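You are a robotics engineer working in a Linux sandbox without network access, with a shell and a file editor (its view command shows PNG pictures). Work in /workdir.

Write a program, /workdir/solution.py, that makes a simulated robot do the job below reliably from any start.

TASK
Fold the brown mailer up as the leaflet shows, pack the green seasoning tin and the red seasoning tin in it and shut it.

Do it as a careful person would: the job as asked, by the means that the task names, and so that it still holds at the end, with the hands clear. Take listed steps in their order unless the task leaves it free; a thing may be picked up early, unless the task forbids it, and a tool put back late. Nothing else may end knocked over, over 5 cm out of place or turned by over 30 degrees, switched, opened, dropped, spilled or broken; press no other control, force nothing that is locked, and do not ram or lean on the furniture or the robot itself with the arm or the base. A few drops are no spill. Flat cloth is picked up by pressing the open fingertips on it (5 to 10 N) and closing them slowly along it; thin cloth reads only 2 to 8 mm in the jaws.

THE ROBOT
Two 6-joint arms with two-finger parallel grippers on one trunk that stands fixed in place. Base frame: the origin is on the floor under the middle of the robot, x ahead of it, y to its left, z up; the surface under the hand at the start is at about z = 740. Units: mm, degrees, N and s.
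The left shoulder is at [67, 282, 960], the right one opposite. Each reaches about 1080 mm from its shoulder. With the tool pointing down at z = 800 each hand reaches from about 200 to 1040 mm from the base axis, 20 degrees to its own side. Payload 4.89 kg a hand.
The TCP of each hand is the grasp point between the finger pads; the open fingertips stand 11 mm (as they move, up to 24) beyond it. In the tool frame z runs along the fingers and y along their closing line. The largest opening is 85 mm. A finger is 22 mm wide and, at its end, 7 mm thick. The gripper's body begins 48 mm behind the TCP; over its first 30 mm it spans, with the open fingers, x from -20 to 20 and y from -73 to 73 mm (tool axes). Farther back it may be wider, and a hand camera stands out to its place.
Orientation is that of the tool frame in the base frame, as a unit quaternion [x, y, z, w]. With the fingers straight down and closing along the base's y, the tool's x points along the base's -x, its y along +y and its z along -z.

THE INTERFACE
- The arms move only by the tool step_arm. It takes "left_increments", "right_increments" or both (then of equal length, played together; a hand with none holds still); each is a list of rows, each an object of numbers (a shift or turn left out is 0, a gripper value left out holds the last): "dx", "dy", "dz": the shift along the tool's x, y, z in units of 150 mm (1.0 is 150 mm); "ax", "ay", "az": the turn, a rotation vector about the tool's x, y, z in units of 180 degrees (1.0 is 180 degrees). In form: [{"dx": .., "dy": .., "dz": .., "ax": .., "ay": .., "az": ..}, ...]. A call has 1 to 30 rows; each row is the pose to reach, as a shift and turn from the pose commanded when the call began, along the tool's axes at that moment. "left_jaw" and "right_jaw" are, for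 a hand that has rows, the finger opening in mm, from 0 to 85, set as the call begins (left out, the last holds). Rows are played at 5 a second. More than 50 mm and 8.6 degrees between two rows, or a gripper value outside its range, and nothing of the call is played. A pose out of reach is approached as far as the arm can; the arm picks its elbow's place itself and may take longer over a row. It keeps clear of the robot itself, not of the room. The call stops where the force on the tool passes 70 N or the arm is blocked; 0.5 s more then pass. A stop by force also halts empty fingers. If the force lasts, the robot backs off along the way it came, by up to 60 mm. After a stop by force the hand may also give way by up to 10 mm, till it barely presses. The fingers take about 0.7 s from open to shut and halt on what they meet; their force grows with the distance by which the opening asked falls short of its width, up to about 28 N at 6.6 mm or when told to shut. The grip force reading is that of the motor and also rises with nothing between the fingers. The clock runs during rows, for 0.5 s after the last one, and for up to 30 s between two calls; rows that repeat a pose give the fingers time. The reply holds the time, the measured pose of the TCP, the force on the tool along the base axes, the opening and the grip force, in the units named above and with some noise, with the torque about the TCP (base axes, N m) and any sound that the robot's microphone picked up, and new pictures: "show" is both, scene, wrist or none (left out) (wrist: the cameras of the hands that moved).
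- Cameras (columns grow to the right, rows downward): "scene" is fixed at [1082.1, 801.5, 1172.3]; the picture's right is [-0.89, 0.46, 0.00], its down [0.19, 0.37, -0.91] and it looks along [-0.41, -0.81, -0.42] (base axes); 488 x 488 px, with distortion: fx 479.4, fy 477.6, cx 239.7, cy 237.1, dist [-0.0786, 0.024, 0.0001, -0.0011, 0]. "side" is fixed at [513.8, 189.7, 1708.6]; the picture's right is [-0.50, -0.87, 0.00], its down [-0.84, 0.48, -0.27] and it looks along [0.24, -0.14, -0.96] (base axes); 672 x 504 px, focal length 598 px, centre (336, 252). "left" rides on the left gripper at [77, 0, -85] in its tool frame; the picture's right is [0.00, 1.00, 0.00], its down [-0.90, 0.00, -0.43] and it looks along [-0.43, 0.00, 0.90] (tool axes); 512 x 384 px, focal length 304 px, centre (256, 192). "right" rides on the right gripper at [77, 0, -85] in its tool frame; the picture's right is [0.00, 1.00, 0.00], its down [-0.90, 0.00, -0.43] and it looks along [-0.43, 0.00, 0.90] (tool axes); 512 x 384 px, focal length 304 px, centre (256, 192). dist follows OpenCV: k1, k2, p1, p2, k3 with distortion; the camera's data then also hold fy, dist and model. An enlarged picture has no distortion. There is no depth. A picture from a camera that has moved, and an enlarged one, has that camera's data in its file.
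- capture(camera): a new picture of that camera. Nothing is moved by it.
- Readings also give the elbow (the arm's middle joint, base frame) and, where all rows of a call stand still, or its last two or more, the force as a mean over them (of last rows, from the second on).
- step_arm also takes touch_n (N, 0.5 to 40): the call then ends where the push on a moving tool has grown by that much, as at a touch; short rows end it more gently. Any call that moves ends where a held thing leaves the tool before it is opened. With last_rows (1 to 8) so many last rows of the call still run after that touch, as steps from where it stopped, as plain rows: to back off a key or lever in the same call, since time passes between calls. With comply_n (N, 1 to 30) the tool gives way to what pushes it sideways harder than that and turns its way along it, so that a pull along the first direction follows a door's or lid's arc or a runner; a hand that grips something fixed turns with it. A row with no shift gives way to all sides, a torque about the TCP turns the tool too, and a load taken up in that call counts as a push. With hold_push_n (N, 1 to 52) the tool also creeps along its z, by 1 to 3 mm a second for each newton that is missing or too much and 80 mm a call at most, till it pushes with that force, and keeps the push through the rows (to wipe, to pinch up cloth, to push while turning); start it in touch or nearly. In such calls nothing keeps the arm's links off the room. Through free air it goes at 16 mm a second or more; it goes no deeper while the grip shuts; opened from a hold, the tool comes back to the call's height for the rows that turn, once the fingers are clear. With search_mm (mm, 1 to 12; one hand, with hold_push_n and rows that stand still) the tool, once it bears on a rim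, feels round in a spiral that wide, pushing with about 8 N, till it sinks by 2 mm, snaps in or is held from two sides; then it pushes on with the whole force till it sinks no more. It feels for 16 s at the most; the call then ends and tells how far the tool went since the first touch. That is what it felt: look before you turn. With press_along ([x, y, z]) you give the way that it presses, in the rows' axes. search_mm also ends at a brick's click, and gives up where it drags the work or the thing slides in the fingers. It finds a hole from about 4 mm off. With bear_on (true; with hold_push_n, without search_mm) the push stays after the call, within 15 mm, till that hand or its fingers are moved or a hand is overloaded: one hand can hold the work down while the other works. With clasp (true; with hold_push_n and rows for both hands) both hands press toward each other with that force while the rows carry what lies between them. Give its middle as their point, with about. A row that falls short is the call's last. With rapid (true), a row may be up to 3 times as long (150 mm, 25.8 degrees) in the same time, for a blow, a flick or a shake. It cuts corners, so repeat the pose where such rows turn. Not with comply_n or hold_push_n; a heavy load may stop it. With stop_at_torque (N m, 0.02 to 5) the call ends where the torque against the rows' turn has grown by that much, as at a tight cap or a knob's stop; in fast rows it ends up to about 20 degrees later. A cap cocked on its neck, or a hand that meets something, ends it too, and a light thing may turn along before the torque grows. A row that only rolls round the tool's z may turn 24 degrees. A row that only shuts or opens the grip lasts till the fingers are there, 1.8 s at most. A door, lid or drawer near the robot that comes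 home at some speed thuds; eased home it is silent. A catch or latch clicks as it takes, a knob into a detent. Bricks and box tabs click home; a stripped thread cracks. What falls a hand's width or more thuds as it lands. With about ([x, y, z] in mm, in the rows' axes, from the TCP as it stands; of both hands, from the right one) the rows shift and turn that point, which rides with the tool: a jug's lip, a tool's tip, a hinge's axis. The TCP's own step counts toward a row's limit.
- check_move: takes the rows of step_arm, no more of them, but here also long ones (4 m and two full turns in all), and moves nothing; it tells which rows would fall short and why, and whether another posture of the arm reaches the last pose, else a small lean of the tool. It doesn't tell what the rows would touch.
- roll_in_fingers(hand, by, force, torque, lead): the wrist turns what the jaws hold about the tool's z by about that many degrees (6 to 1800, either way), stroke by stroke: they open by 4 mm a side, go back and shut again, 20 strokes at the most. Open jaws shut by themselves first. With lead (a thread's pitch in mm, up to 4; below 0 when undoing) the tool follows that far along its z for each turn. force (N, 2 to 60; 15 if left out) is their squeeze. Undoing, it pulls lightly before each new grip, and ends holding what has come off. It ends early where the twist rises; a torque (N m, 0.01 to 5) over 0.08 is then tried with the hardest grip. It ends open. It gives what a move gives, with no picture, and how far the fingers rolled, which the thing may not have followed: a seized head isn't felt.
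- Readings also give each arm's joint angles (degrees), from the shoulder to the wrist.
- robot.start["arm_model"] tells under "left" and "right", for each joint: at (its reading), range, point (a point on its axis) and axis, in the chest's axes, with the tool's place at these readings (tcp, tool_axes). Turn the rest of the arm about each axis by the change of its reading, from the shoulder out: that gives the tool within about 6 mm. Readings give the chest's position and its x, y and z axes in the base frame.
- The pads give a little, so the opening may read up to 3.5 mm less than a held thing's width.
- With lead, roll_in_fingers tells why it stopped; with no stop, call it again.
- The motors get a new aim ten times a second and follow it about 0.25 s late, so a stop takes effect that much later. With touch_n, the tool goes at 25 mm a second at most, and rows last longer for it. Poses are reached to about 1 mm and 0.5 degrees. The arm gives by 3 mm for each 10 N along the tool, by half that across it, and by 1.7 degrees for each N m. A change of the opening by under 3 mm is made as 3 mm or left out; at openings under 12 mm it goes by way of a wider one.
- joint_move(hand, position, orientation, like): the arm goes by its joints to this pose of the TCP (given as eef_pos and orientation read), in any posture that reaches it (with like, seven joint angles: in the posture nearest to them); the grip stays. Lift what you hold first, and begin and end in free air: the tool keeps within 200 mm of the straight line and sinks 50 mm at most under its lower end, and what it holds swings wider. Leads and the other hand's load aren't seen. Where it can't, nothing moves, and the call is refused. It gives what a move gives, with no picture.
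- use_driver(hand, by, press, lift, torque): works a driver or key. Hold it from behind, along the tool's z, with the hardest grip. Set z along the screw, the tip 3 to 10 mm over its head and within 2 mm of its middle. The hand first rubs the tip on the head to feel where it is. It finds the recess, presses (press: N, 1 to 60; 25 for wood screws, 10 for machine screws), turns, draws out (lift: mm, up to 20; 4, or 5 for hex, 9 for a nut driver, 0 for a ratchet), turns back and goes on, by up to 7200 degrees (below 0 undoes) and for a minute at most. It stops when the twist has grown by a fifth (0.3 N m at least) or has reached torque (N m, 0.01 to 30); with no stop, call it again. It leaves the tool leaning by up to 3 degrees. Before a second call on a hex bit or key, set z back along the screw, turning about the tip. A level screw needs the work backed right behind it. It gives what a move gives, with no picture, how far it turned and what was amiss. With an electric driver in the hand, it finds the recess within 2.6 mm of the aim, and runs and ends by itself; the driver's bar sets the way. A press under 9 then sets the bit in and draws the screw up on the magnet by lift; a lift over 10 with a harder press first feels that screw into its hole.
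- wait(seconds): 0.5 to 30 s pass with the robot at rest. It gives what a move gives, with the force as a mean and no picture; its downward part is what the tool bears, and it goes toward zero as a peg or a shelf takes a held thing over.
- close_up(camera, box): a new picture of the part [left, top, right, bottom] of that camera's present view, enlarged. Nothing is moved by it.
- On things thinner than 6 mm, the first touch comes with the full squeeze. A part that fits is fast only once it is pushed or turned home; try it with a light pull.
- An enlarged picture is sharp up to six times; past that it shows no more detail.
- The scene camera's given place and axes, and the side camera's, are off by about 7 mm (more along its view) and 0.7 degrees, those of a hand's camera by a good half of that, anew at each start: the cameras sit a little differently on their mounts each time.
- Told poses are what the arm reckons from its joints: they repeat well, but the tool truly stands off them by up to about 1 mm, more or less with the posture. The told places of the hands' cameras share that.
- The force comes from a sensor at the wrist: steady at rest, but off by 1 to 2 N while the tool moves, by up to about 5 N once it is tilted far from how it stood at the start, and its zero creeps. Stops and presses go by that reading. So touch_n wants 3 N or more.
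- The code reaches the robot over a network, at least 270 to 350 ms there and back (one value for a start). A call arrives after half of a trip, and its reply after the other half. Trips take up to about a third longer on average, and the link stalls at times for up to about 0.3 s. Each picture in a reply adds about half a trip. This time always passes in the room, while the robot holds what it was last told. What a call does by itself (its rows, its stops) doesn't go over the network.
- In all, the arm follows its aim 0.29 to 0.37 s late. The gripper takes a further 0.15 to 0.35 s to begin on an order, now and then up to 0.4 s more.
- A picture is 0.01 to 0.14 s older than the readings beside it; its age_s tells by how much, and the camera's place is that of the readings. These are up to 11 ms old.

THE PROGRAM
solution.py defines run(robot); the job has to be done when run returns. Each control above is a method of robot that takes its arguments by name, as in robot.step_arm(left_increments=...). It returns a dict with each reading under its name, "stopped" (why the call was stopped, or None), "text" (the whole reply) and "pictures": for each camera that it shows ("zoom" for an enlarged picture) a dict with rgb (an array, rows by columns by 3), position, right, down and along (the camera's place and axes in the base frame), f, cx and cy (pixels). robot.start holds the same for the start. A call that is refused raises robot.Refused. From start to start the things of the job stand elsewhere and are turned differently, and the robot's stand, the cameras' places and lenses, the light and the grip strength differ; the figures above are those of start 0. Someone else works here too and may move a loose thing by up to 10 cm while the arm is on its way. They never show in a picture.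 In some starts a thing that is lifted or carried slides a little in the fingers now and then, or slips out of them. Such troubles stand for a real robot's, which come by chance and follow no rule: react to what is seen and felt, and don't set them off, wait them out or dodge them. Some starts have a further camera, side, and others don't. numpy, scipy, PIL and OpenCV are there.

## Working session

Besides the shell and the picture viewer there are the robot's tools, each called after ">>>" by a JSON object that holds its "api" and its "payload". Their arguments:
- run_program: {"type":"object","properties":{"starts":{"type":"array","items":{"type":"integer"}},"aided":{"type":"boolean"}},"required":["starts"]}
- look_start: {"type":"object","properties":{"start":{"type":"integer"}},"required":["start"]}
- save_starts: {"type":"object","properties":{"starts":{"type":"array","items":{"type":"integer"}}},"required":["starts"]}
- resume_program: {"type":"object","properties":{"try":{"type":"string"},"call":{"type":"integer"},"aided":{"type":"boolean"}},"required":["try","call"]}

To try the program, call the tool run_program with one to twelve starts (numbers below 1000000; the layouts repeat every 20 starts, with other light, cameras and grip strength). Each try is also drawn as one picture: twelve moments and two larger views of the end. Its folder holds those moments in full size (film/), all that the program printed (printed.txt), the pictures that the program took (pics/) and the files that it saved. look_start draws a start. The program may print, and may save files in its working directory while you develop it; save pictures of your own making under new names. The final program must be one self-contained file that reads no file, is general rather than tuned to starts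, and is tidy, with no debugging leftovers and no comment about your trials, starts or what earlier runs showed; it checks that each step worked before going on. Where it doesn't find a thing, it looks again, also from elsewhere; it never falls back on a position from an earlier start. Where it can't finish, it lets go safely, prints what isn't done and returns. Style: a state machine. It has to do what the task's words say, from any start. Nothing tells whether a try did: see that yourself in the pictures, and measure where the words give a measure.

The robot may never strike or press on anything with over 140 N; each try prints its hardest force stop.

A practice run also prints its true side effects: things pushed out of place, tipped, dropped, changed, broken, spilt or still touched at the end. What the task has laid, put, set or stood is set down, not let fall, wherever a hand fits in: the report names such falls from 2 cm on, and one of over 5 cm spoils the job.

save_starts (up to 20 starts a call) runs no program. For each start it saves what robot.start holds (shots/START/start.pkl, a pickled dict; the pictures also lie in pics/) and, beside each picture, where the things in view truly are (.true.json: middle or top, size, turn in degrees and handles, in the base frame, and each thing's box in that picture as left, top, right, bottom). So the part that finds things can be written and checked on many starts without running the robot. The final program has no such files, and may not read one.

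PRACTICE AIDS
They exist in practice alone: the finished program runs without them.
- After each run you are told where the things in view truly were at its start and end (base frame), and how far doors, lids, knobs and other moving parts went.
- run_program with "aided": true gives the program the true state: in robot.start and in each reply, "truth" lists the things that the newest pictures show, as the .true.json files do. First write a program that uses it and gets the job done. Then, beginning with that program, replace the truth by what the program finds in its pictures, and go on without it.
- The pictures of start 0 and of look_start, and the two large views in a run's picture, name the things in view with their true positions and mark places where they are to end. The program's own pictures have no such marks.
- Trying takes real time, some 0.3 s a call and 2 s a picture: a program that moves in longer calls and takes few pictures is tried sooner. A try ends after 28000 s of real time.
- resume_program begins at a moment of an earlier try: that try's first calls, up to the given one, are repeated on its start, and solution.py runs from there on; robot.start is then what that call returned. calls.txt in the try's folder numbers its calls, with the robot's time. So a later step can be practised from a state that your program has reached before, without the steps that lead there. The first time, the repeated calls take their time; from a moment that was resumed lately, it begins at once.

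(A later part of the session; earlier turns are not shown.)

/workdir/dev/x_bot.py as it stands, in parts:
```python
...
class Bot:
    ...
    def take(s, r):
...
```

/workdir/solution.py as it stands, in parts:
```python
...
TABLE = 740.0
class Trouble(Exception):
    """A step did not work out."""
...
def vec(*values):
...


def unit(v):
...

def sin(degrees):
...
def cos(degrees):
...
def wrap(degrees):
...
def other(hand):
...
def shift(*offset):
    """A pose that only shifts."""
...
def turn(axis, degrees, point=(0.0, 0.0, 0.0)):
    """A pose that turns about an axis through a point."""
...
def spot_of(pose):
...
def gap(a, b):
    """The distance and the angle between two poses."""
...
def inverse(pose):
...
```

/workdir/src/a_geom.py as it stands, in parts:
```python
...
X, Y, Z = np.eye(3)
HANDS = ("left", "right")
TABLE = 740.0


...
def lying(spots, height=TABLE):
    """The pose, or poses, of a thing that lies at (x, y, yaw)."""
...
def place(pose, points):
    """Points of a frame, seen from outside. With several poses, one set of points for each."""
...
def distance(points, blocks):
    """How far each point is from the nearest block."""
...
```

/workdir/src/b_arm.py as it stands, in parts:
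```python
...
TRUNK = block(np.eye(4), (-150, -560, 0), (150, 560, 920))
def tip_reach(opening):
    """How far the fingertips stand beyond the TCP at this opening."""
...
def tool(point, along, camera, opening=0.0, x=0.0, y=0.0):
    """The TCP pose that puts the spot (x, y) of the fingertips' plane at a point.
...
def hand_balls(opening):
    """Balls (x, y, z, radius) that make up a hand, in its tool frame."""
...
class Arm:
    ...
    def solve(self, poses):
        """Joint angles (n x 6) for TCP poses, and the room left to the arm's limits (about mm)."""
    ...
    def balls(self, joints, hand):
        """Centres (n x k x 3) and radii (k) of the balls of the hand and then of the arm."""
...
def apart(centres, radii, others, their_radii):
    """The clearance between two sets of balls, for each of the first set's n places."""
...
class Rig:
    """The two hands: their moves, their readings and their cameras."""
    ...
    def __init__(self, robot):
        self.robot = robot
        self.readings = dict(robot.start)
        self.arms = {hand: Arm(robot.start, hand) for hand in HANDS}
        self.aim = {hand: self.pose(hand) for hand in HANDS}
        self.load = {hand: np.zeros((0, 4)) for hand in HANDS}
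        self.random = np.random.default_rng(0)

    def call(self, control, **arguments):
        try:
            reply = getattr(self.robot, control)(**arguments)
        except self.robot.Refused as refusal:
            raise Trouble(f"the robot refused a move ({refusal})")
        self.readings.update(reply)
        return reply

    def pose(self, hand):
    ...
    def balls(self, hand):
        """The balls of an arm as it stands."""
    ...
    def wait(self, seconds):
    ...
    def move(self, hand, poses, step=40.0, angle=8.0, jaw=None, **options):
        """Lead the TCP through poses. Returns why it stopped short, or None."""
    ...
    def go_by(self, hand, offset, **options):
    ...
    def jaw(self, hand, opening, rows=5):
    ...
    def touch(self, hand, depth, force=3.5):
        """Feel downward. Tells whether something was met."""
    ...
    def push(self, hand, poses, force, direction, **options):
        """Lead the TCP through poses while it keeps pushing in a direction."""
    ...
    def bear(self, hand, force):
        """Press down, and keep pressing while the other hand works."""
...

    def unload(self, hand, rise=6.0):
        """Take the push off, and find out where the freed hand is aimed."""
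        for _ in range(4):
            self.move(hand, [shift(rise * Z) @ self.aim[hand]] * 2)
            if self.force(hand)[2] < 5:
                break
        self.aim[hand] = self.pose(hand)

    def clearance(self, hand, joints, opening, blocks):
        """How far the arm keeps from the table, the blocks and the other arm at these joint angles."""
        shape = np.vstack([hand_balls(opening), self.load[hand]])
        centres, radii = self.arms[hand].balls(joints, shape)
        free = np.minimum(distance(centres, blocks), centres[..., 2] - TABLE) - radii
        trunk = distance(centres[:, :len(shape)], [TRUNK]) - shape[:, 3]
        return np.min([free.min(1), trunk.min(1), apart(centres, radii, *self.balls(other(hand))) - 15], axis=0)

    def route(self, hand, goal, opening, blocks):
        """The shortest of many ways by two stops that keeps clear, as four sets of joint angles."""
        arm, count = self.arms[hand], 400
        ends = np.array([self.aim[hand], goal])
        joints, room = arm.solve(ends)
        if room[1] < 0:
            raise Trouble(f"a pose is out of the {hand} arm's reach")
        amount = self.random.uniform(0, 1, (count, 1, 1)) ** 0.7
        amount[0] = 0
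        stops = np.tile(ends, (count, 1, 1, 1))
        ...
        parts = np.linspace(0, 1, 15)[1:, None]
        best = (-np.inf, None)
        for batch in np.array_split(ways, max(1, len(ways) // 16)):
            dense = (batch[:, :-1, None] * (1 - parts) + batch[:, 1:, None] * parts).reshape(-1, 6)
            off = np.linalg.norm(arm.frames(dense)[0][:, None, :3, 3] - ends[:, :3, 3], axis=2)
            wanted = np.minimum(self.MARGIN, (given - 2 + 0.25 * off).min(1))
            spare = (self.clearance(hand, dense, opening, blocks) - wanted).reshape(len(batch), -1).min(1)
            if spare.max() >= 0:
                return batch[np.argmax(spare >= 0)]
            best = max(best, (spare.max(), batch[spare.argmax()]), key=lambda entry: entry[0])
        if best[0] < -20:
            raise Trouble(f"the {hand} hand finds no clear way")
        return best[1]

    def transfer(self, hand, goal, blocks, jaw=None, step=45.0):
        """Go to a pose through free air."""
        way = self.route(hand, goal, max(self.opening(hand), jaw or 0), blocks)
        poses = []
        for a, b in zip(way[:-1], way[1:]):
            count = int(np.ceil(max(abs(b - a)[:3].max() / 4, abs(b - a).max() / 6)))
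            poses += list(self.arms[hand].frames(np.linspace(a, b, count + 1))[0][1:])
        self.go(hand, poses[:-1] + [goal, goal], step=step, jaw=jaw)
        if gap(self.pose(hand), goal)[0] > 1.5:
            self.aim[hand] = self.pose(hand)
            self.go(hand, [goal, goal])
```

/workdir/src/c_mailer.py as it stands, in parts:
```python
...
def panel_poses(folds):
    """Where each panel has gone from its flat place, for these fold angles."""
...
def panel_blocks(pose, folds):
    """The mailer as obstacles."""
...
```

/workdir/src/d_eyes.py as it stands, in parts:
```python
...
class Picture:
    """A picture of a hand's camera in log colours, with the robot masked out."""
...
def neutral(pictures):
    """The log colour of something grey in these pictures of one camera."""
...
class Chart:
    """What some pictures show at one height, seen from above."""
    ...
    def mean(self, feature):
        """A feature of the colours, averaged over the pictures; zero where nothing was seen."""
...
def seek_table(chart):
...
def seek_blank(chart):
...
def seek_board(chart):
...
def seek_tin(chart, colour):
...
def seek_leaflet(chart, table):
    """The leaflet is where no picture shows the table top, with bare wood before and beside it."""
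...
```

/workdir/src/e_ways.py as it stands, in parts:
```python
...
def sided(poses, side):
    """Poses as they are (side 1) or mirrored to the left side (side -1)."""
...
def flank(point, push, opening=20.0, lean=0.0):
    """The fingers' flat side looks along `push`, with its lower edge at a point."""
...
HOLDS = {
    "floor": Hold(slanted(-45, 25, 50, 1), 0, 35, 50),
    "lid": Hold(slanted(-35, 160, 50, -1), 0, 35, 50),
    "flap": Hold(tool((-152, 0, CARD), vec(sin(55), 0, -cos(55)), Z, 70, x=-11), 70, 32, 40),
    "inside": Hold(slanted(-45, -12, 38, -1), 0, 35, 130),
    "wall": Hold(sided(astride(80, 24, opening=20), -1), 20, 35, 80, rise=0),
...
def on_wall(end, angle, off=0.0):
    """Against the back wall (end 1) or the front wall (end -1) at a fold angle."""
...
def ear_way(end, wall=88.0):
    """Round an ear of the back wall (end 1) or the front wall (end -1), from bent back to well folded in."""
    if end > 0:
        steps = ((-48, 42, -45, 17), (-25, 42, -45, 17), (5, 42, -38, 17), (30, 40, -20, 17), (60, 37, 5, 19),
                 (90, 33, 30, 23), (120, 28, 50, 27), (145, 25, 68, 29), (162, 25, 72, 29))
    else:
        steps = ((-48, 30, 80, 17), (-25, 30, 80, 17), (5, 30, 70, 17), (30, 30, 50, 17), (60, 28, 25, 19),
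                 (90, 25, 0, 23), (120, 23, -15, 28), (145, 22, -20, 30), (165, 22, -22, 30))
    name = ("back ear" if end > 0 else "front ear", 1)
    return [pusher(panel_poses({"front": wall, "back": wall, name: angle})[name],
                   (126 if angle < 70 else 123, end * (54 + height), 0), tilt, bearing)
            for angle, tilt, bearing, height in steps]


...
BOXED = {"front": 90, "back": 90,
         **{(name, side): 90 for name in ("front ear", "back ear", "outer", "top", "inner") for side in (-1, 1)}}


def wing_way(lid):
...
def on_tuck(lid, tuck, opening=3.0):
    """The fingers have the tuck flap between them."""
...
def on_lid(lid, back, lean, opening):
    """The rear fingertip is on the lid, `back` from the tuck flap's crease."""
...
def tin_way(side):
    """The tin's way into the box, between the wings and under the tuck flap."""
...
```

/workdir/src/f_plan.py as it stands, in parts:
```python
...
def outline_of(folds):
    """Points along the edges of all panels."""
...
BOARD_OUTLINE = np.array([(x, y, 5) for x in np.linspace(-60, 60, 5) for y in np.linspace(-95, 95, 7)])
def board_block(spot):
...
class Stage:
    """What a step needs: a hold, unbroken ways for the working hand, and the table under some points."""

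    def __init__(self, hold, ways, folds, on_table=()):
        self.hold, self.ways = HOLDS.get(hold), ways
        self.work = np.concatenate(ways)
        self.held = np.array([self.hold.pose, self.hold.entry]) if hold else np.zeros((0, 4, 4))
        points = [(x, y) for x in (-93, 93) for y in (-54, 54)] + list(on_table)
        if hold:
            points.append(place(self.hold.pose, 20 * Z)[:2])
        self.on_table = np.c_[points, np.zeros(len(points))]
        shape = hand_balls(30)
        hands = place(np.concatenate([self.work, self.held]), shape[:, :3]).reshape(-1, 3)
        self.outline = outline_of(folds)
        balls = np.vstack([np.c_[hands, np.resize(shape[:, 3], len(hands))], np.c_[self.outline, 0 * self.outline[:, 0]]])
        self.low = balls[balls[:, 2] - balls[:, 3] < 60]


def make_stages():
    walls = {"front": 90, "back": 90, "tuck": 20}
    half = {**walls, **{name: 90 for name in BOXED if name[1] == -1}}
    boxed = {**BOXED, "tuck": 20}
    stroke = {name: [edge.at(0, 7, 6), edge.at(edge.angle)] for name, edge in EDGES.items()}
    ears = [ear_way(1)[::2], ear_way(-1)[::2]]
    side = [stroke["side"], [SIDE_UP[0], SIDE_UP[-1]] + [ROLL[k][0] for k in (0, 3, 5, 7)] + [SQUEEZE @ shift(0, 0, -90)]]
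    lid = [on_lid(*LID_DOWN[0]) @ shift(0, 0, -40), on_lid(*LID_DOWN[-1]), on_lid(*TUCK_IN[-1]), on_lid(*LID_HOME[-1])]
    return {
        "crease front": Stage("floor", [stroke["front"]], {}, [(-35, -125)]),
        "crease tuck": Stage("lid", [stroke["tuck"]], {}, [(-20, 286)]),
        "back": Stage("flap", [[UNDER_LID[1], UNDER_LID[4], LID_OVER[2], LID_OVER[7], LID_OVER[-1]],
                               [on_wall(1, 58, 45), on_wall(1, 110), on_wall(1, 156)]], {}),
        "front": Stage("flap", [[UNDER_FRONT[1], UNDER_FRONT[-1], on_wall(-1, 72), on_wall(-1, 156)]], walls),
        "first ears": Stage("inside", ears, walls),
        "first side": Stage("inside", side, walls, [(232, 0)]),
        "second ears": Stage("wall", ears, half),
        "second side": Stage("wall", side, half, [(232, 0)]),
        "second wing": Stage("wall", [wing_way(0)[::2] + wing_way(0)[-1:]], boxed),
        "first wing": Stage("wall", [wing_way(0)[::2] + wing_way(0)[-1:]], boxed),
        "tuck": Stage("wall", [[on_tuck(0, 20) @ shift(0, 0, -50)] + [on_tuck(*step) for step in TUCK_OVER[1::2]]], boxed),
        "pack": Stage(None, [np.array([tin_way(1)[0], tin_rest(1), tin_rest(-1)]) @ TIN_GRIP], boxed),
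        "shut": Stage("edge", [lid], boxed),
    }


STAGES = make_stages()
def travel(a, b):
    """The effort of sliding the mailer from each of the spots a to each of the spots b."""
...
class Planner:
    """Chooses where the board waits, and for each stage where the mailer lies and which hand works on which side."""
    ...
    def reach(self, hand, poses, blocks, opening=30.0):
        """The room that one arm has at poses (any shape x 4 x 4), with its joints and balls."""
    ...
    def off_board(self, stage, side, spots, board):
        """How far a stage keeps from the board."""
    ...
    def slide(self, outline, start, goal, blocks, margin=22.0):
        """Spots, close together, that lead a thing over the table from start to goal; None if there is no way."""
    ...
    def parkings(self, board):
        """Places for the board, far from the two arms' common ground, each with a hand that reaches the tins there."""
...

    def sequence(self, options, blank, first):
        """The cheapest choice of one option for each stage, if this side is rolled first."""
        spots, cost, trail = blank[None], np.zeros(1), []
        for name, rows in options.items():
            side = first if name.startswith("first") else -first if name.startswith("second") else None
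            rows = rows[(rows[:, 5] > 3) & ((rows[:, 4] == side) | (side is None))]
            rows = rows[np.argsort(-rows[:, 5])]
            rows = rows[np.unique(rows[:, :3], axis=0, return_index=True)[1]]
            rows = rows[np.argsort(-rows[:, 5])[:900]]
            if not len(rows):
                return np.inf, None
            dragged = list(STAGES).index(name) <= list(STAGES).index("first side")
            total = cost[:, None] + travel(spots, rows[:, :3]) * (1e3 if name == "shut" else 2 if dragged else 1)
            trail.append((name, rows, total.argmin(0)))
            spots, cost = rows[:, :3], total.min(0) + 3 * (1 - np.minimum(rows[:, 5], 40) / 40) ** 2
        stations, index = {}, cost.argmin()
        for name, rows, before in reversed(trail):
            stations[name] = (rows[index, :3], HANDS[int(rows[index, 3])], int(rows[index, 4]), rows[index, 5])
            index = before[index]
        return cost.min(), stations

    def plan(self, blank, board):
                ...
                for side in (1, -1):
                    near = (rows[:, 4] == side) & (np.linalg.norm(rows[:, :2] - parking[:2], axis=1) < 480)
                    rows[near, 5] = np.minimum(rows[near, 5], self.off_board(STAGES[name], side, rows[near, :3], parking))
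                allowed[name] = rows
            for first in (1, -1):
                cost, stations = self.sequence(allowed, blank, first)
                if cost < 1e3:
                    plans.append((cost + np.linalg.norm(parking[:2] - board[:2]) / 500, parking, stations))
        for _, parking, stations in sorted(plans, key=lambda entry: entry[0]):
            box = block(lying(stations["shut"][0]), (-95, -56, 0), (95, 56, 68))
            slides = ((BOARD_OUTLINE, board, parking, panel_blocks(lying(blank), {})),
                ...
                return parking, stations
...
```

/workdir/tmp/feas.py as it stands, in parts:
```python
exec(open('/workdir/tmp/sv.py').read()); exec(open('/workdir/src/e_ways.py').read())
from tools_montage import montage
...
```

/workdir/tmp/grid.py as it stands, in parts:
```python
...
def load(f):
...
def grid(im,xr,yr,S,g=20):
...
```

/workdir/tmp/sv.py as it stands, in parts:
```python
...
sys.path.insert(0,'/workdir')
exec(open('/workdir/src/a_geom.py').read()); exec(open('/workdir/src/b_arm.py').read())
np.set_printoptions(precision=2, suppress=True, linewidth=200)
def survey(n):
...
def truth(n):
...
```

```bash
cd /workdir && python3 - <<'P'
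s=open('src/f_plan.py').read()
i=s.index('    def sequence(self'); j=s.index('        for _, parking, stations in sorted(')
s=s[:i]+'''    def sequence(self, spots, margins, blank, first):
        """The cheapest choice of a spot, a hand and a side for each stage, if this side is rolled first."""
        cost, trail = 1.5 * travel(blank[None], spots)[0], []
        for name, margin in margins.items():
            sides = [first] if name.startswith("first") else [-first] if name.startswith("second") else SIDES
            roles = [(hand, side) for hand, side in margin if side in sides]
            choices = np.array([margin[role] for role in roles])
            best, before = choices.max(0), np.arange(len(spots))
            if STAGES[name].moving:
                cheap, good = np.argsort(cost)[:80], np.flatnonzero(best > 3)
                total = cost[cheap, None] + STAGES[name].moving * travel(spots[cheap], spots[good])
                better = total.min(0) < cost[good]
                before[good[better]], cost[good[better]] = cheap[total.argmin(0)][better], total.min(0)[better]
            cost = cost + np.where(best > 3, 3 * (1 - np.minimum(best, 40) / 40) ** 2, np.inf)
            trail.append((name, roles, choices, before))
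        stations, index = {}, cost.argmin()
        for name, roles, choices, before in reversed(trail):
            stations[name] = (spots[index], *roles[choices[:, index].argmax()], choices[:, index].max())
            index = before[index]
        return cost.min(), stations

    def plan(self, blank, board):
        """Returns the board's parking spot and, for each stage, (spot, working hand, side, margin)."""
        near = np.max([np.linalg.norm(self.grid - arm.base[:2], axis=1) for arm in self.arms.values()], axis=0) < 950
        spots = np.array([(x, y, yaw) for x, y in self.grid[near] for yaw in range(-180, 180, 15)])
        margins = {name: {role: self.margin(stage, *role, spots) for role in itertools.product(HANDS, SIDES)}
                   for name, stage in STAGES.items()}
        off_home = distance(place(lying(spots), outline_of(SHUT)), [board_block(board)]).min(1) - 5
        margins["shut"] = {role: np.minimum(margin, off_home) for role, margin in margins["shut"].items()}
        plans = []
        for parking, hand in self.parkings(board):
            left = {name: {} for name in STAGES}
            for name, (worker, side) in itertools.product(STAGES, margins["shut"]):
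                if name != "pack" or worker == hand:
                    margin = left[name][worker, side] = margins[name][worker, side].copy()
                    near = (margin > 3) & (np.linalg.norm(spots[:, :2] - parking[:2], axis=1) < 480)
                    margin[near] = np.minimum(margin[near], self.off_board(STAGES[name], side, spots[near], parking))
            for first in SIDES:
                cost, stations = self.sequence(spots, left, blank, first)
                if np.isfinite(cost):
                    plans.append((cost + np.linalg.norm(parking[:2] - board[:2]) / 500, parking, stations))
'''+s[j:]
s=s.replace('''    """What a step needs: a hold, unbroken ways for the working hand, and the table under some points."""

    def __init__(self, hold, ways, folds, on_table=()):
        self.hold, self.ways = HOLDS.get(hold), ways''','''    """What a step needs: a hold, unbroken ways for the working hand, and the table under some points.

    `moving` is how costly it is to move the mailer just before this stage; with None it stays where it is.
    """

    def __init__(self, hold, ways, folds, moving, on_table=()):
        self.hold, self.ways, self.moving = HOLDS.get(hold), ways, moving''')
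for a,b in (('{}, [(-35, -125)]','{}, None, [(-35, -125)]'),('{}, [(-20, 286)]','{}, 2.0, [(-20, 286)]'),('on_wall(1, 156)]], {})','on_wall(1, 156)]], {}, 2.0)'),('on_wall(-1, 156)]], walls)','on_wall(-1, 156)]], walls, 2.5)'),
 ('ears, walls)','ears, walls, 2.5)'),('side, walls, [','side, walls, 3.0, ['),('ears, half)','ears, half, 0.8)'),('side, half, [','side, half, 0.8, ['),('[-1:]], boxed)','[-1:]], boxed, 0.8)'),('[1::2]]], boxed)','[1::2]]], boxed, 1.0)'),('TIN_GRIP], boxed)','TIN_GRIP], boxed, 1.2)'),('[lid], boxed)','[lid], boxed, None)')):
    assert a in s,a; s=s.replace(a,b)
open('src/f_plan.py','w').write(s)
s=open('src/a_geom.py').read(); s=s.replace('HANDS = ("left", "right")\n','HANDS = ("left", "right")\nSIDES = (1, -1)\n'); open('src/a_geom.py','w').write(s)
s=open('src/e_ways.py').read(); s=s.replace('''for side in (-1, 1)}}
''','''for side in (-1, 1)}}
SHUT = {**BOXED, "lid": 90, "tuck": 90, ("wing", 1): 90, ("wing", -1): 90}
'''); open('src/e_ways.py','w').write(s)
P
export OMP_NUM_THREADS=1 OPENBLAS_NUM_THREADS=1; (python3 tmp/pl.py 0 1 2 3 4 5 6 7 8 9 > tmp/a.txt 2>&1 & python3 tmp/pl.py 10 11 12 13 14 15 16 17 18 19 > tmp/b.txt 2>&1; wait); cat tmp/a.txt tmp/b.txt
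```

```text
0 16s [ 700 -400]  (525,-25,-60): l-42 l-42 l-40 l-42 r+40 r+42 l-42 (675,100,-105): l-48 l-41 r+67 l-50 r+70 l-43
1 11s [825 125]  (400,275,-45): r-55 l-32 l-28 l-50 (425,350,-75): r+32 r+32 (575,150,-60): l-39 l-39 l-39 (450,150,-45): r+34 r+43 l+43 l-34
2 13s [ 850 -375]  (650,75,-150): r+18 r-41 r-41 r-29 r+42 r+40 (500,-50,-120): l-36 l-36 l-36 r+36 l-36 r+36 l-33
3 17s [725 250]  (350,225,-30): l-48 l-30 l-47 r-57 (475,325,-90): r+19 r+36 (550,200,-60): l-19 l-34 (550,200,-75): l-34 r+34 l-34 l+34 l-17
4 15s [ 700 -450]  (625,-25,-135): l-41 r-32 r+33 r+36 r+73 r+54 (550,-25,-120): l-35 l-36 l-36 (675,100,-120): r+36 l-36 r+36 l-36
5 21s [ 650 -400]  (650,75,-150): l-39 r-62 r-51 r-29 r+42 r+40 (675,50,-90): l-66 l-41 l-67 r+67 l-49 r+99 l-34
6 11s [900 125]  (500,150,-120): l-39 r+21 r+19 r+39 l-22 l-38 (575,275,-90): r+38 r+39 r+39 l-31 l-51 (375,150,-60): l+39 l-38
7 25s [800  25]  (425,225,-120): r+35 r-42 r+16 (500,75,-90): r+60 l-23 l-47 r+37 (625,250,-90): r+41 r+41 l-32 l-41 l+41 l-29
8 17s [ 875 -350]  (650,75,-150): l-42 r-62 r-51 r-29 r+42 r+40 (650,125,-105): l-34 l-24 l-46 r+46 l-46 r+46 l-34
9 9s [275 175]  (550,300,-120): l-44 l-34 l-12 l-18 r+22 r+34 (550,200,-105): l-25 l-41 l-45 r+43 l-45 r+45 l-37
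10 22s [ 750 -425]  (450,-25,-75): r+36 l-27 l-36 (500,-50,-90): l-57 l-59 l-45 r+31 r+51 r+56 (425,-50,-90): l-29 l-29 r+49 l-39
11 13s [ 650 -550]  (625,-75,-150): l-26 r-41 r-41 l-12 r+23 r+23 (575,-125,-105): l-39 l-40 l-63 (725,-100,-105): r+67 l-49 r+99 r+33
12 18s [900 100]  (475,225,-75): r+36 l-25 l-12 r+43 r+38 r+38 (625,125,-75): l-56 l-51 l-66 r+43 (675,100,-75): l-41 l+41 l-23
13 14s [ 900 -425]  (650,0,-135): l-34 r-39 r-33 l-26 r+82 r+68 (575,-275,-75): l-48 l-35 l-48 r+45 l-48 r+67 r+32
14 10s [ 925 -450]  (550,-125,-120): l-26 r+45 r+17 r+62 r+34 r+31 (575,-125,-105): l-39 l-40 l-63 (675,25,-120): r+44 l-44 r+44 r+40
15 24s [750 300]  (425,100,-105): r+32 r+36 r+29 (525,225,-105): r+38 r+60 r+53 (550,100,-60): l-38 l-35 l-42 r+42 (625,100,-60): l-43 l+43 l-33
16 17s [875 100]  (450,225,-75): r+36 l-25 l-12 l-36 r+29 r+29 (550,100,-75): l-36 l-41 l-41 (450,100,-45): r+41 l-41 l+41 l-41
17 28s [850 175]  (425,175,-120): r+63 r+57 r+40 (500,150,-120): r+39 r+34 r+42 (525,75,-90): l-33 l-51 l-62 (625,325,-90): r+48 l-52 l+59 l-37
18 14s [ 650 -475]  (600,-25,-150): r+36 r-34 r-34 l-4 r+63 r+45 (550,-25,-120): l-35 l-36 l-36 (650,50,-120): r+54 l-52 r+54 r+36
19 16s [ 650 -475]  (625,-150,-30): r+42 l+53 l+53 l+33 l-60 l-31 (650,50,-105): r+43 r+43 r+43 l-43 l-43 r+43 l-38
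```

```bash
cd /workdir && python3 - <<'P'
exec(open('tmp/sv.py').read())
print({tuple(truth(n)[('brown mailer','')]['foot_top_z']) for n in range(20)},{tuple(truth(n)[('brown mailer','')]['size']) for n in range(20)},{tuple(truth(n)[('prep board','')]['size']) for n in range(20)})
t=survey(11)[3]['truth']; print([x['name'] for x in t]); print([x for x in t if 'tin' in x['name'] or 'tuck' in x['name']])
P
grep -h -i "heard\|left the" runs/05[0-4]*/printed.txt | head -5; sed -n 1,12p runs/050_start11/calls.txt; tail -3 runs/050_start11/calls.txt; ls -la --time-style=full-iso runs/050_start11 | head
```

```text
{(740.0, 743.0)} {(186.0, 108.0, 3.0)} {(120.0, 190.0, 7.0)}
['brown mailer', 'seasoning tin', 'brown mailer inside', 'seasoning tin']
[{'name': 'seasoning tin', 'centre': [537.0, -138.0, 756.0], 'size': [94.0, 54.0, 18.0], 'yaw': -166.0, 'tilt': 0, 'foot_top_z': [747.0, 765.0]}, {'name': 'seasoning tin', 'centre': [562.0, -235.0, 756.0], 'size': [94.0, 54.0, 18.0], 'yaw': -166.0, 'tilt': 0, 'foot_top_z': [747.0, 765.0]}]
!! 35 left ['stopped in row 3 (left hand): the held thing left the tool; the commanded pose is now the measured one']
!! 38 left ['stopped in row 3 (left hand): the held thing left the tool; the commanded pose is now the measured one']
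!! 40 left ['heard: click, click']
1 4.9 s step_arm
2 7.8 s step_arm
3 9.8 s step_arm
4 16.6 s step_arm
5 18.0 s step_arm
6 19.2 s step_arm
7 24.4 s step_arm
8 27.4 s step_arm
9 28.8 s step_arm
10 30.6 s step_arm
11 34.9 s step_arm
12 36.1 s step_arm
168 519.2 s step_arm
169 519.6 s capture
170 520.2 s close_up
total 1056
drwxr-xr-x  4 agent agent    4096 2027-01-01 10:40:37.379024686 +0000 .
drwxr-xr-x 75 agent agent    4096 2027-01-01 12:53:31.211361009 +0000 ..
-rw-r--r--  1 agent agent    3388 1970-01-01 00:00:00.000000000 +0000 calls.txt
drwxr-xr-x  2 agent agent    4096 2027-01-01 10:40:37.371024686 +0000 film
-rw-r--r--  1 agent agent 1018456 1970-01-01 00:00:00.000000000 +0000 film.png
drwxr-xr-x  2 agent agent    4096 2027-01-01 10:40:16.322317296 +0000 pics
-rw-r--r--  1 agent agent    2569 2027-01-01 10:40:09.599023515 +0000 printed.txt
-rw-r--r--  1 agent agent   33893 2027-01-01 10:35:26.372302248 +0000 solution.py
```

```bash
cd /workdir && python3 - <<'P'
s=open('src/b_arm.py').read()
s=s.replace('''        self.random = np.random.default_rng(0)
''','''        self.random = np.random.default_rng(0)
        self.clicks = 0
''',1)
s=s.replace('''        self.readings.update(reply)
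''','''        self.readings.update(reply)
        self.clicks += sum(line.count("click") for line in reply["text"].splitlines() if line.startswith("heard"))
''')
s=s.replace('''    def unload(self, hand, rise=6.0):
        """Take the push off, and find out where the freed hand is aimed."""
        for _ in range(4):
            self.move(hand, [shift(rise * Z) @ self.aim[hand]] * 2)
            if self.force(hand)[2] < 5:
                break
        self.aim[hand] = self.pose(hand)
''','''    def unload(self, hand):
        """Take a downward push off, and find out where the freed hand is aimed."""
        for _ in range(6):
            if self.force(hand)[2] < 4:
                break
            self.move(hand, [shift(np.clip(self.force(hand)[2] / 3, 2, 10) * Z) @ self.aim[hand]] * 2)
        self.aim[hand] = self.pose(hand)
''')
s=s.replace('''    def clearance(self, hand, joints, opening, blocks):
        """How far the arm keeps from the table, the blocks and the other arm at these joint angles."""
        shape = np.vstack([hand_balls(opening), self.load[hand]])
        centres, radii = self.arms[hand].balls(joints, shape)
        free = np.minimum(distance(centres, blocks), centres[..., 2] - TABLE) - radii
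        trunk = distance(centres[:, :len(shape)], [TRUNK]) - shape[:, 3]
        return np.min([free.min(1), trunk.min(1), apart(centres, radii, *self.balls(other(hand))) - 15], axis=0)
''','''    def clearance(self, hand, joints, opening, blocks, others=None):
        """How far the arm keeps from the table, the blocks and the other arm at these joint angles."""
        shape = np.vstack([hand_balls(opening), self.load[hand]])
        centres, radii = self.arms[hand].balls(joints, shape)
        free = np.minimum(distance(centres, blocks), centres[..., 2] - TABLE) - radii
        trunk = distance(centres[:, :len(shape)], [TRUNK]) - shape[:, 3]
        others = self.balls(other(hand)) if others is None else others
        return np.min([free.min(1), trunk.min(1), apart(centres, radii, *others) - 15], axis=0)

    def balls_at(self, hand, poses):
        """The balls of an arm at all of these poses together."""
        centres, radii = self.arms[hand].balls(self.arms[hand].solve(poses)[0], hand_balls(50))
        return centres.reshape(-1, 3), np.tile(radii, len(centres))

    def rest(self, hand, blocks):
        """Take an arm out of the other one's way."""
        side = self.arms[hand].side
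        self.transfer(hand, tool((390, 430 * side, 1100), -Z, -X, 85), blocks, polite=False)
''')
s=s.replace('''    def transfer(self, hand, goal, blocks, jaw=None, step=45.0):
        """Go to a pose through free air."""
        way = self.route(hand, goal, max(self.opening(hand), jaw or 0), blocks)
''','''    def transfer(self, hand, goal, blocks, jaw=None, step=45.0, polite=True):
        """Go to a pose through free air; the other arm gives way unless it is busy."""
        opening = max(self.opening(hand), jaw or 0)
        spare, way = self.route(hand, goal, opening, blocks)
        centres, radii = self.arms[hand].balls(way[-1], hand_balls(opening))
        crowded = apart(centres, radii, *self.balls(other(hand)))[0] < 35
        if polite and other(hand) not in self.busy and (crowded or spare < 0):
            self.rest(other(hand), blocks)
            spare, way = self.route(hand, goal, opening, blocks)
        if spare < -20:
            raise Trouble(f"the {hand} hand finds no clear way")
''')
s=s.replace('''                return batch[np.argmax(spare >= 0)]
''','''                return 0.0, batch[np.argmax(spare >= 0)]
''').replace('''        if best[0] < -20:
            raise Trouble(f"the {hand} hand finds no clear way")
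        return best[1]
''','''        return best
''').replace('"""The shortest of many ways by two stops that keeps clear, as four sets of joint angles."""','"""The shortest of many ways by two stops that keeps clear: its lack of room, and four sets of joint angles."""')
s=s.replace("        self.clicks = 0\n","        self.busy = set()\n        self.clicks = 0\n").replace("if gap(self.pose(hand), goal)[0] > 1.5:","if gap(self.pose(hand), goal)[0] > 1.0:")
open('src/b_arm.py','w').write(s)
P
cat > src/g_look.py <<'P'

# ---------------------------------------------------------------- looking

class Eyes:
    """Takes pictures with the hands' cameras and finds the things in them."""

    def __init__(self, rig):
        self.rig = rig
        self.mounts, self.grey = {}, {}
        for hand in HANDS:
            picture = Picture(hand, rig.readings["pictures"][hand], rig.pose(hand), [])
            self.mounts[hand] = inverse(picture.tcp) @ picture.told
            self.grey[hand] = np.zeros(3)
            self.lens = picture.f, picture.centre

    def capture(self, hand):
        data = self.rig.call("capture", camera=hand)["pictures"][hand]
        picture = Picture(hand, data, self.rig.pose(hand), [self.rig.balls(arm) for arm in HANDS])
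        picture.colours = picture.logs - self.grey[hand]
        return picture

    def survey(self, views, blocks):
        """Pictures from high up, in directions (heading towards the hand's own side, tilt)."""
        pictures = []
        for hand in HANDS:
            self.rig.go_by(hand, max(1120 - self.rig.aim[hand][2, 3], 2) * Z)
        for hand in HANDS:
            side, own = self.rig.arms[hand].side, []
            for heading, tilt in views:
                ahead = vec(cos(heading), side * sin(heading), 0)
                pose = tool(vec(440, 310 * side, 1250) + 60 * ahead, ahead * sin(tilt) - Z * cos(tilt), -ahead, 85)
                self.rig.transfer(hand, pose, blocks, jaw=85)
                own.append(self.capture(hand))
            self.grey[hand] = neutral(own)
            for picture in own:
                picture.colours = picture.logs - self.grey[hand]
            pictures += own
        return pictures

    def viewpoint(self, hand, points, wish, blocks, others):
        """A pose from which a hand's camera sees most of some points, best from the direction `wish`, and its merit."""
        rig, mount = self.rig, self.mounts[hand]
        middle, poses = (points.min(0) + points.max(0)) / 2, []
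        for bearing, tilt, far in itertools.product(range(0, 360, 20), (-12, 0, 11, 22), (250, 320, 390, 460)):
            aside = vec(cos(bearing), sin(bearing), 0)
            pose = tool((0, 0, 0), -aside * sin(tilt) - Z * cos(tilt), aside)
            poses.append(shift(middle - place(pose @ mount, far * unit((0, -0.17, 1)))) @ pose)
        poses = np.array(poses)
        joints, room = rig.arms[hand].solve(poses)
        good = (room > 12) & (rig.clearance(hand, joints, rig.opening(hand), blocks, others) > 30)
        if not good.any():
            return None, -np.inf
        poses, joints = poses[good], joints[good]
        cameras = poses @ mount
        local = place(inverse(cameras), points)
        pixels = local[..., :2] / np.maximum(local[..., 2:], 1) * self.lens[0]
        seen = (abs(pixels) < self.lens[1] - 22).all(2)
        own = hand_balls(rig.opening(hand))[:12]
        for centres, radii in ((place(inverse(mount), own[:, :3])[None], own[:, 3]),
                               (place(inverse(cameras), others[0]), others[1])):
            rays = local / np.linalg.norm(local, axis=2, keepdims=True)
            ahead = rays @ np.swapaxes(centres, 1, 2)
            seen &= ~((ahead > 0) & ((centres ** 2).sum(2)[:, None] - ahead ** 2 < radii ** 2)).any(2)
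        away = cameras[:, :3, 3] - middle
        far = np.linalg.norm(away, axis=1)
        merit = (seen.mean(1) - 0.5 * np.linalg.norm(away / far[:, None] - unit(wish), axis=1) - far / 900
                 - abs(joints - rig.joints(hand)).max(1) / 1200)
        return poses[merit.argmax()], merit.max()

    def look(self, hands, points, wish, blocks, coming=None):
        """Take a picture of some points with the hand that gets the best view.

        `coming` holds the balls of the other arm at the poses that it is about to take.
        """
        views = []
        for hand in hands:
            others = coming or (self.rig.balls(other(hand)) if other(hand) in self.rig.busy else (np.zeros((1, 3)), np.zeros(1)))
            views.append((*self.viewpoint(hand, points, wish, blocks, others), hand))
        pose, _, hand = max(views, key=lambda view: view[1])
        if pose is None:
            raise Trouble("no hand gets a view of the work")
        if other(hand) not in self.rig.busy and coming is None:
            centres, radii = self.rig.balls(other(hand))
            sight = np.linspace(points, pose[:3, 3], 6).reshape(-1, 3)
            if apart(sight[None], np.zeros(len(sight)), centres, radii)[0] < 0:
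                self.rig.rest(other(hand), blocks)
        if sum(gap(pose, self.rig.aim[hand])) > 12:
            self.rig.transfer(hand, pose, blocks)
        return self.capture(hand)

P
cat > src/h_job.py <<'P'

# ---------------------------------------------------------------- the job

COLOURS = ("green", "red")


class Job:
    """The state machine. A state does its step, checks it, and raises Trouble if it has to be tried again."""

    TRIES = 4

    def __init__(self, robot):
        self.rig = Rig(robot)
        self.eyes = Eyes(self.rig)
        self.planner = self.table = self.box = self.board = self.home = self.parking = self.stations = None
        self.folds, self.locked, self.tins, self.packed = {}, [], {}, {}
        self.holding = None
        self.states = [
            ("survey the table", self.survey),
            ("move the board aside", self.park_board),
            ("crease the front wall", lambda: self.crease("crease front", "front")),
            ("crease the tuck flap", lambda: self.crease("crease tuck", "tuck")),
            ("fold the back wall up", self.fold_back),
            ("fold the front wall up", self.fold_front)]
        for which in ("first", "second"):
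            self.states += [
                (f"fold the {which} back ear in", lambda which=which: self.fold_ear(which + " ears", 1)),
                (f"fold the {which} front ear in", lambda which=which: self.fold_ear(which + " ears", -1)),
                (f"crease the {which} side", lambda which=which: self.crease(which + " side", "side")),
                (f"roll the {which} side over", lambda which=which: self.roll_side(which + " side"))]
        self.states += [
            ("fold one wing in", lambda: self.fold_wing("second wing")),
            ("fold the other wing in", lambda: self.fold_wing("first wing")),
            ("fold the tuck flap", self.fold_tuck),
            ("pack the green tin", lambda: self.pack("green")),
            ("pack the red tin", lambda: self.pack("red")),
            ("shut the lid", self.shut),
            ("put the board back", self.return_board)]

    def run(self):
        state, tries = 0, 0
        while state < len(self.states):
            name, action = self.states[state]
            try:
                action()
                print("done:", name)
                state, tries = state + 1, 0
            except Trouble as trouble:
                print(f"trouble ({name}): {trouble}")
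                tries += 1
                self.calm_down()
                if tries == self.TRIES:
                    self.give_up(state)
                    break
        self.clear_hands()

    def calm_down(self):
        """After trouble, free a hand that is pushing on something."""
        for hand in HANDS:
            force = self.rig.force(hand)
            if hand not in self.rig.busy and np.linalg.norm(force) > 12:
                self.rig.move(hand, shift(12 * unit(force)) @ self.rig.aim[hand])
                self.rig.aim[hand] = self.rig.pose(hand)

    def give_up(self, state):
        undone = [name for name, _ in self.states[state:]]
        if self.home is not None and len(undone) > 1:
            try:
                self.return_board()
                undone.pop()
            except Trouble as trouble:
                print("trouble (put the board back):", trouble)
        print("NOT DONE:", "; ".join(undone))

    def clear_hands(self):
        try:
            self.release()
            for hand in HANDS:
                self.rig.rest(hand, self.blocks())
        except Trouble as trouble:
            print("NOT DONE: take the hands away:", trouble)

    # ------------------------------------------------ what is where

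    def blocks(self, mailer=True, board=True):
        blocks = list(self.planner.blocks) if self.planner else []
        if mailer and self.box is not None:
            blocks += panel_blocks(self.box, self.folds)
        if board and self.board is not None:
            blocks.append(board_block(self.board))
        return blocks

    def see_mailer(self, hands=HANDS, loose=(), side=0, coming=None):
        """Look at the mailer; the folds named in `loose` may be far from what is expected."""
        wish = self.box[:3, :3] @ vec(0.2 * side, -0.4, 1)
        picture = self.eyes.look(hands, place(self.box, outline_of(self.folds)), wish, self.blocks(), coming)
        return self.measure_mailer(picture, loose)

    def measure_mailer(self, picture, loose=()):
        """Returns how far the mailer is from where it was thought to be."""
        before = self.box
        self.box, self.folds = self.eyes.mailer(picture, self.box, self.folds, loose)
        far, turned = gap(before, self.box)
        return far + 2 * turned

    def see_board(self, hands=HANDS):
        picture = self.eyes.look(hands, place(lying(self.board), BOARD_OUTLINE * 1.5), Z, self.blocks())
        self.board = self.eyes.board(picture, self.board)
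        return picture

    def fold(self, name):
        return self.folds.get(name, 0.0)

    def survey(self):
        self.table, leaflet, blank, self.board = self.eyes.layout()
        self.planner = Planner(self.rig.arms, self.table, leaflet)
        self.box = lying(blank)
        for hand in HANDS:
            self.see_mailer([hand])
        self.see_board()
        self.parking, self.stations = self.planner.plan(spot_of(self.box), self.board)

    # ------------------------------------------------ moving things over the table

    def next_leg(self, way, grips, opening, blocks, longest):
        """The hand and the grip that take a thing farthest along a way, and that part of the way."""
        lengths = np.cumsum(np.linalg.norm(np.diff(way, axis=0, prepend=way[:1]) * (1, 1, 3), axis=1))
        way, best = way[:max(2, np.searchsorted(lengths, longest))], None
        for hand, grip in itertools.product(HANDS, grips):
            poses = np.concatenate([lying(way[:1]) @ grip @ shift(0, 0, -70), lying(way) @ grip])
            room, joints, _, _ = self.planner.reach(hand, poses, blocks, opening)
            count = np.cumprod((room > 8) & (abs(np.diff(joints[:, 5], prepend=joints[0, 5])) < 90)).sum() - 1
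            merit = count + min(room[:count + 1].min(), 40) / 50 if count > 1 else 0
            if merit and (best is None or merit > best[0]):
                best = (merit, hand, grip, way[:count])
        if best is None:
            raise Trouble("neither hand can move the thing on")
        return best[1:]

    def drag(self, hand, grip, opening, leg, gain, force, moved):
        """Press on a thing and draw it along; the fingers slip on it, so they go farther by the gain."""
        rig, slip = self.rig, (gain - 1) * (leg - leg[0])
        poses = lying(leg + slip - slip[-1] / 2) @ grip
        rig.transfer(hand, shift(95 * Z) @ poses[0], self.blocks(), jaw=opening)
        if moved(hand):
            return False
        rig.go(hand, shift(10 * Z) @ poses[0])
        if not rig.touch(hand, 18, force=4):
            raise Trouble("the fingers met nothing to drag")
        poses[:, 2, 3] = rig.aim[hand][2, 3]
        stop = rig.push(hand, np.concatenate([[rig.aim[hand]] * 3, poses[1:]]), force, -Z, step=15, angle=3)
        rig.move(hand, shift(95 * Z) @ rig.aim[hand])
        rig.aim[hand] = rig.pose(hand)
        if stop:
            raise Trouble(f"the drag was stopped: {stop}")
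        return True

    def move_board(self, goal):
        self.release()
        for _ in range(8):
            if np.linalg.norm(self.board[:2] - goal[:2]) < 12 and abs(wrap(2 * (self.board[2] - goal[2]))) < 14:
                return
            blocks = self.blocks(board=False)
            way = self.planner.slide(BOARD_OUTLINE, self.board, vec(*goal[:2], self.board[2] + wrap(2 * (goal[2] - self.board[2])) / 2), blocks)
            if way is None:
                raise Trouble("there is no free way for the board")
            hand, grip, leg = self.next_leg(way, [BOARD_PRESS, HALF_TURN @ BOARD_PRESS], 70, blocks, 700)

            def moved(hand):
                before, self.board = self.board, self.eyes.board(self.eyes.capture(hand), self.board)
                return np.linalg.norm((self.board - before) * (1, 1, 1.5)) > 7

            if self.drag(hand, grip, 70, leg, 1.0, 12, moved):
                self.home = leg[0] if self.home is None else self.home
                self.board = leg[-1]
                self.see_board([hand])
        raise Trouble("the board does not get to its place")

    def park_board(self):
        self.move_board(self.parking)

    def return_board(self):
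        self.release()
        self.see_board()
        self.move_board(self.home)

    def carry(self, hand, grip, leg):
        """Take the box along by a finished side wall."""
        side = 1 if grip[0, 3] < 0 else -1
        self.hold("wall", hand, side, bear=False)
        self.rig.unload(hand)
        self.rig.go(hand, shift(2 * Z) @ lying(leg[1:]) @ inverse(self.box) @ self.rig.aim[hand], step=15, angle=4)
        self.box = lying(leg[-1])
        self.rig.bear(hand, HOLDS["wall"].force)

    def bring_mailer(self, name):
        """Move the mailer to the spot of a stage, unless the stage has room enough where it is."""
        goal, hand, side, planned = self.stations[name]
        gain = 1.25
        for _ in range(16):
            here = spot_of(self.box)
            margin = min(self.planner.margin(STAGES[name], hand, side, here[None])[0],
                         self.planner.off_board(STAGES[name], side, here[None], self.board)[0])
            off = np.linalg.norm(vec(*(here - goal)[:2], 3 * wrap(here[2] - goal[2])))
            if off < 9 or off < (45 if self.locked else 22) and margin > min(planned - 10, 12):
                return
            blocks = self.blocks(mailer=False)
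            way = self.planner.slide(outline_of(self.folds), here, goal, blocks)
            if way is None:
                raise Trouble("there is no free way for the mailer")
            if self.locked:
                self.carry(*self.next_leg(way, [sided(WALL_GRIP, -wall) for wall in self.locked], 20, blocks, 900))
                continue
            self.release()
            flat = self.fold("back") < 30
            grips = [FLOOR_PRESS] + ([turn(Z, angle) @ FLOOR_PRESS for angle in (90, 180, 270)] if flat else [])
            mover, grip, leg = self.next_leg(way, grips, 80, blocks, 230 if flat else 130)
            if self.drag(mover, grip, 80, leg, gain, 15, lambda hand: self.measure_mailer(self.eyes.capture(hand)) > 12):
                self.box = lying(leg[-1])
                self.see_mailer([mover])
                asked, went = (leg[-1] - leg[0])[:2], (spot_of(self.box) - leg[0])[:2]
                if np.linalg.norm(asked) > 60:
                    gain = np.clip(gain * (asked @ asked) / max(asked @ went, 1), 1.0, 1.6)
        raise Trouble("the mailer does not get to its place")

    # ------------------------------------------------ holding the mailer

    def hold(self, name, hand, side, bear=True):
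        """Have a hand hold the mailer, for work on the given side, while the other hand watches."""
        rig, hold = self.rig, HOLDS[name]
        if self.holding == (name, hand, side):
            if bear and rig.force(hand)[2] < 0.6 * hold.force:
                rig.bear(hand, hold.force)
            return
        self.release()
        for _ in range(4):
            entry, pose = self.box @ sided([hold.entry, hold.pose], side)
            rig.transfer(hand, entry, self.blocks(), jaw=hold.opening)
            rig.busy.add(hand)
            try:
                moved = self.see_mailer([other(hand)], side=side, coming=rig.balls_at(hand, [entry, pose]))
            finally:
                rig.busy.discard(hand)
            if moved < 12:
                break
        else:
            raise Trouble("the mailer does not stay in one place")
        self.holding = (name, hand, side)
        rig.busy.add(hand)
        try:
            rig.go(hand, self.box @ sided([hold.entry, hold.near], side), step=20)
            if name == "wall":
                rig.go(hand, [self.box @ sided(WALL_GRIP, side)] * 6, jaw=0)
                met = 6 < rig.opening(hand) < 13
            else:
                met = rig.touch(hand, 18) and abs(rig.pose(hand)[2, 3] - (self.box @ hold.pose)[2, 3]) < 5
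            if not met:
                raise Trouble(f"the {hand} hand missed its hold")
            if bear:
                rig.bear(hand, hold.force)
        except Trouble:
            self.release()
            raise
        self.measure_mailer(self.eyes.capture(other(hand)))

    def release(self):
        if self.holding:
            (name, hand, side), rig = self.holding, self.rig
            self.holding = None
            rig.busy.discard(hand)
            rig.unload(hand)
            if name == "wall":
                rig.go(hand, [self.box @ sided(HOLDS[name].pose, side)] * 4, jaw=HOLDS[name].opening)
            rig.go(hand, self.box @ sided([HOLDS[name].near, HOLDS[name].entry], side), step=25)

    def prepare(self, name):
        """Get a stage ready. Returns the working hand, its side, and a function that places its ways."""
        _, hand, side, _ = self.stations[name]
        self.bring_mailer(name)
        self.hold(STAGES[name].hold_name, other(hand), side)
        self.bring_mailer(name)
        self.hold(STAGES[name].hold_name, other(hand), side)
        return hand, side, lambda poses: self.box @ sided(poses, side)

    # ------------------------------------------------ folding

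    def crease(self, stage, name):
        """Catch a free edge of the flat card and push it up, so that it stays off the table."""
        rig, edge = self.rig, EDGES[name]
        hand, side, at = self.prepare(stage)
        if name == "side" and not self.locked:
            self.straighten_walls(hand, side, at)
        if self.edge_height(name, side) < 9:
            rig.transfer(hand, at(edge.at(0, 8, 40)), self.blocks(), jaw=20)
            rig.go(hand, at(edge.at(0, 8, 6)))
            if not rig.touch(hand, 14):
                raise Trouble("the fingers did not find the table")
            height = rig.pose(hand)[2, 3] - tip_reach(20) - TABLE + 0.7
            rig.go(hand, [at(edge.at(0, 7, height))] * 2)
            inward = -self.box[:3, :3] @ (edge.out * (side, 1, 1))
            rig.push(hand, [rig.aim[hand]] * 7, edge.force, inward)
            angles = list(np.linspace(0, edge.angle, int(edge.angle * edge.length / 171) + 1)[1:]) + [edge.angle]
            rig.push(hand, at([edge.at(angle) for angle in angles]) @ inverse(at(edge.at(0))) @ rig.aim[hand], edge.force, inward)
            rig.go(hand, at([edge.at(edge.angle, 8), edge.at(0, 12, 0.7 * edge.length * sin(edge.angle))]), step=8)
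            rig.go_by(hand, 30 * Z)
            self.folds.update({("inner", side): 22} if name == "side" else {name: 17})
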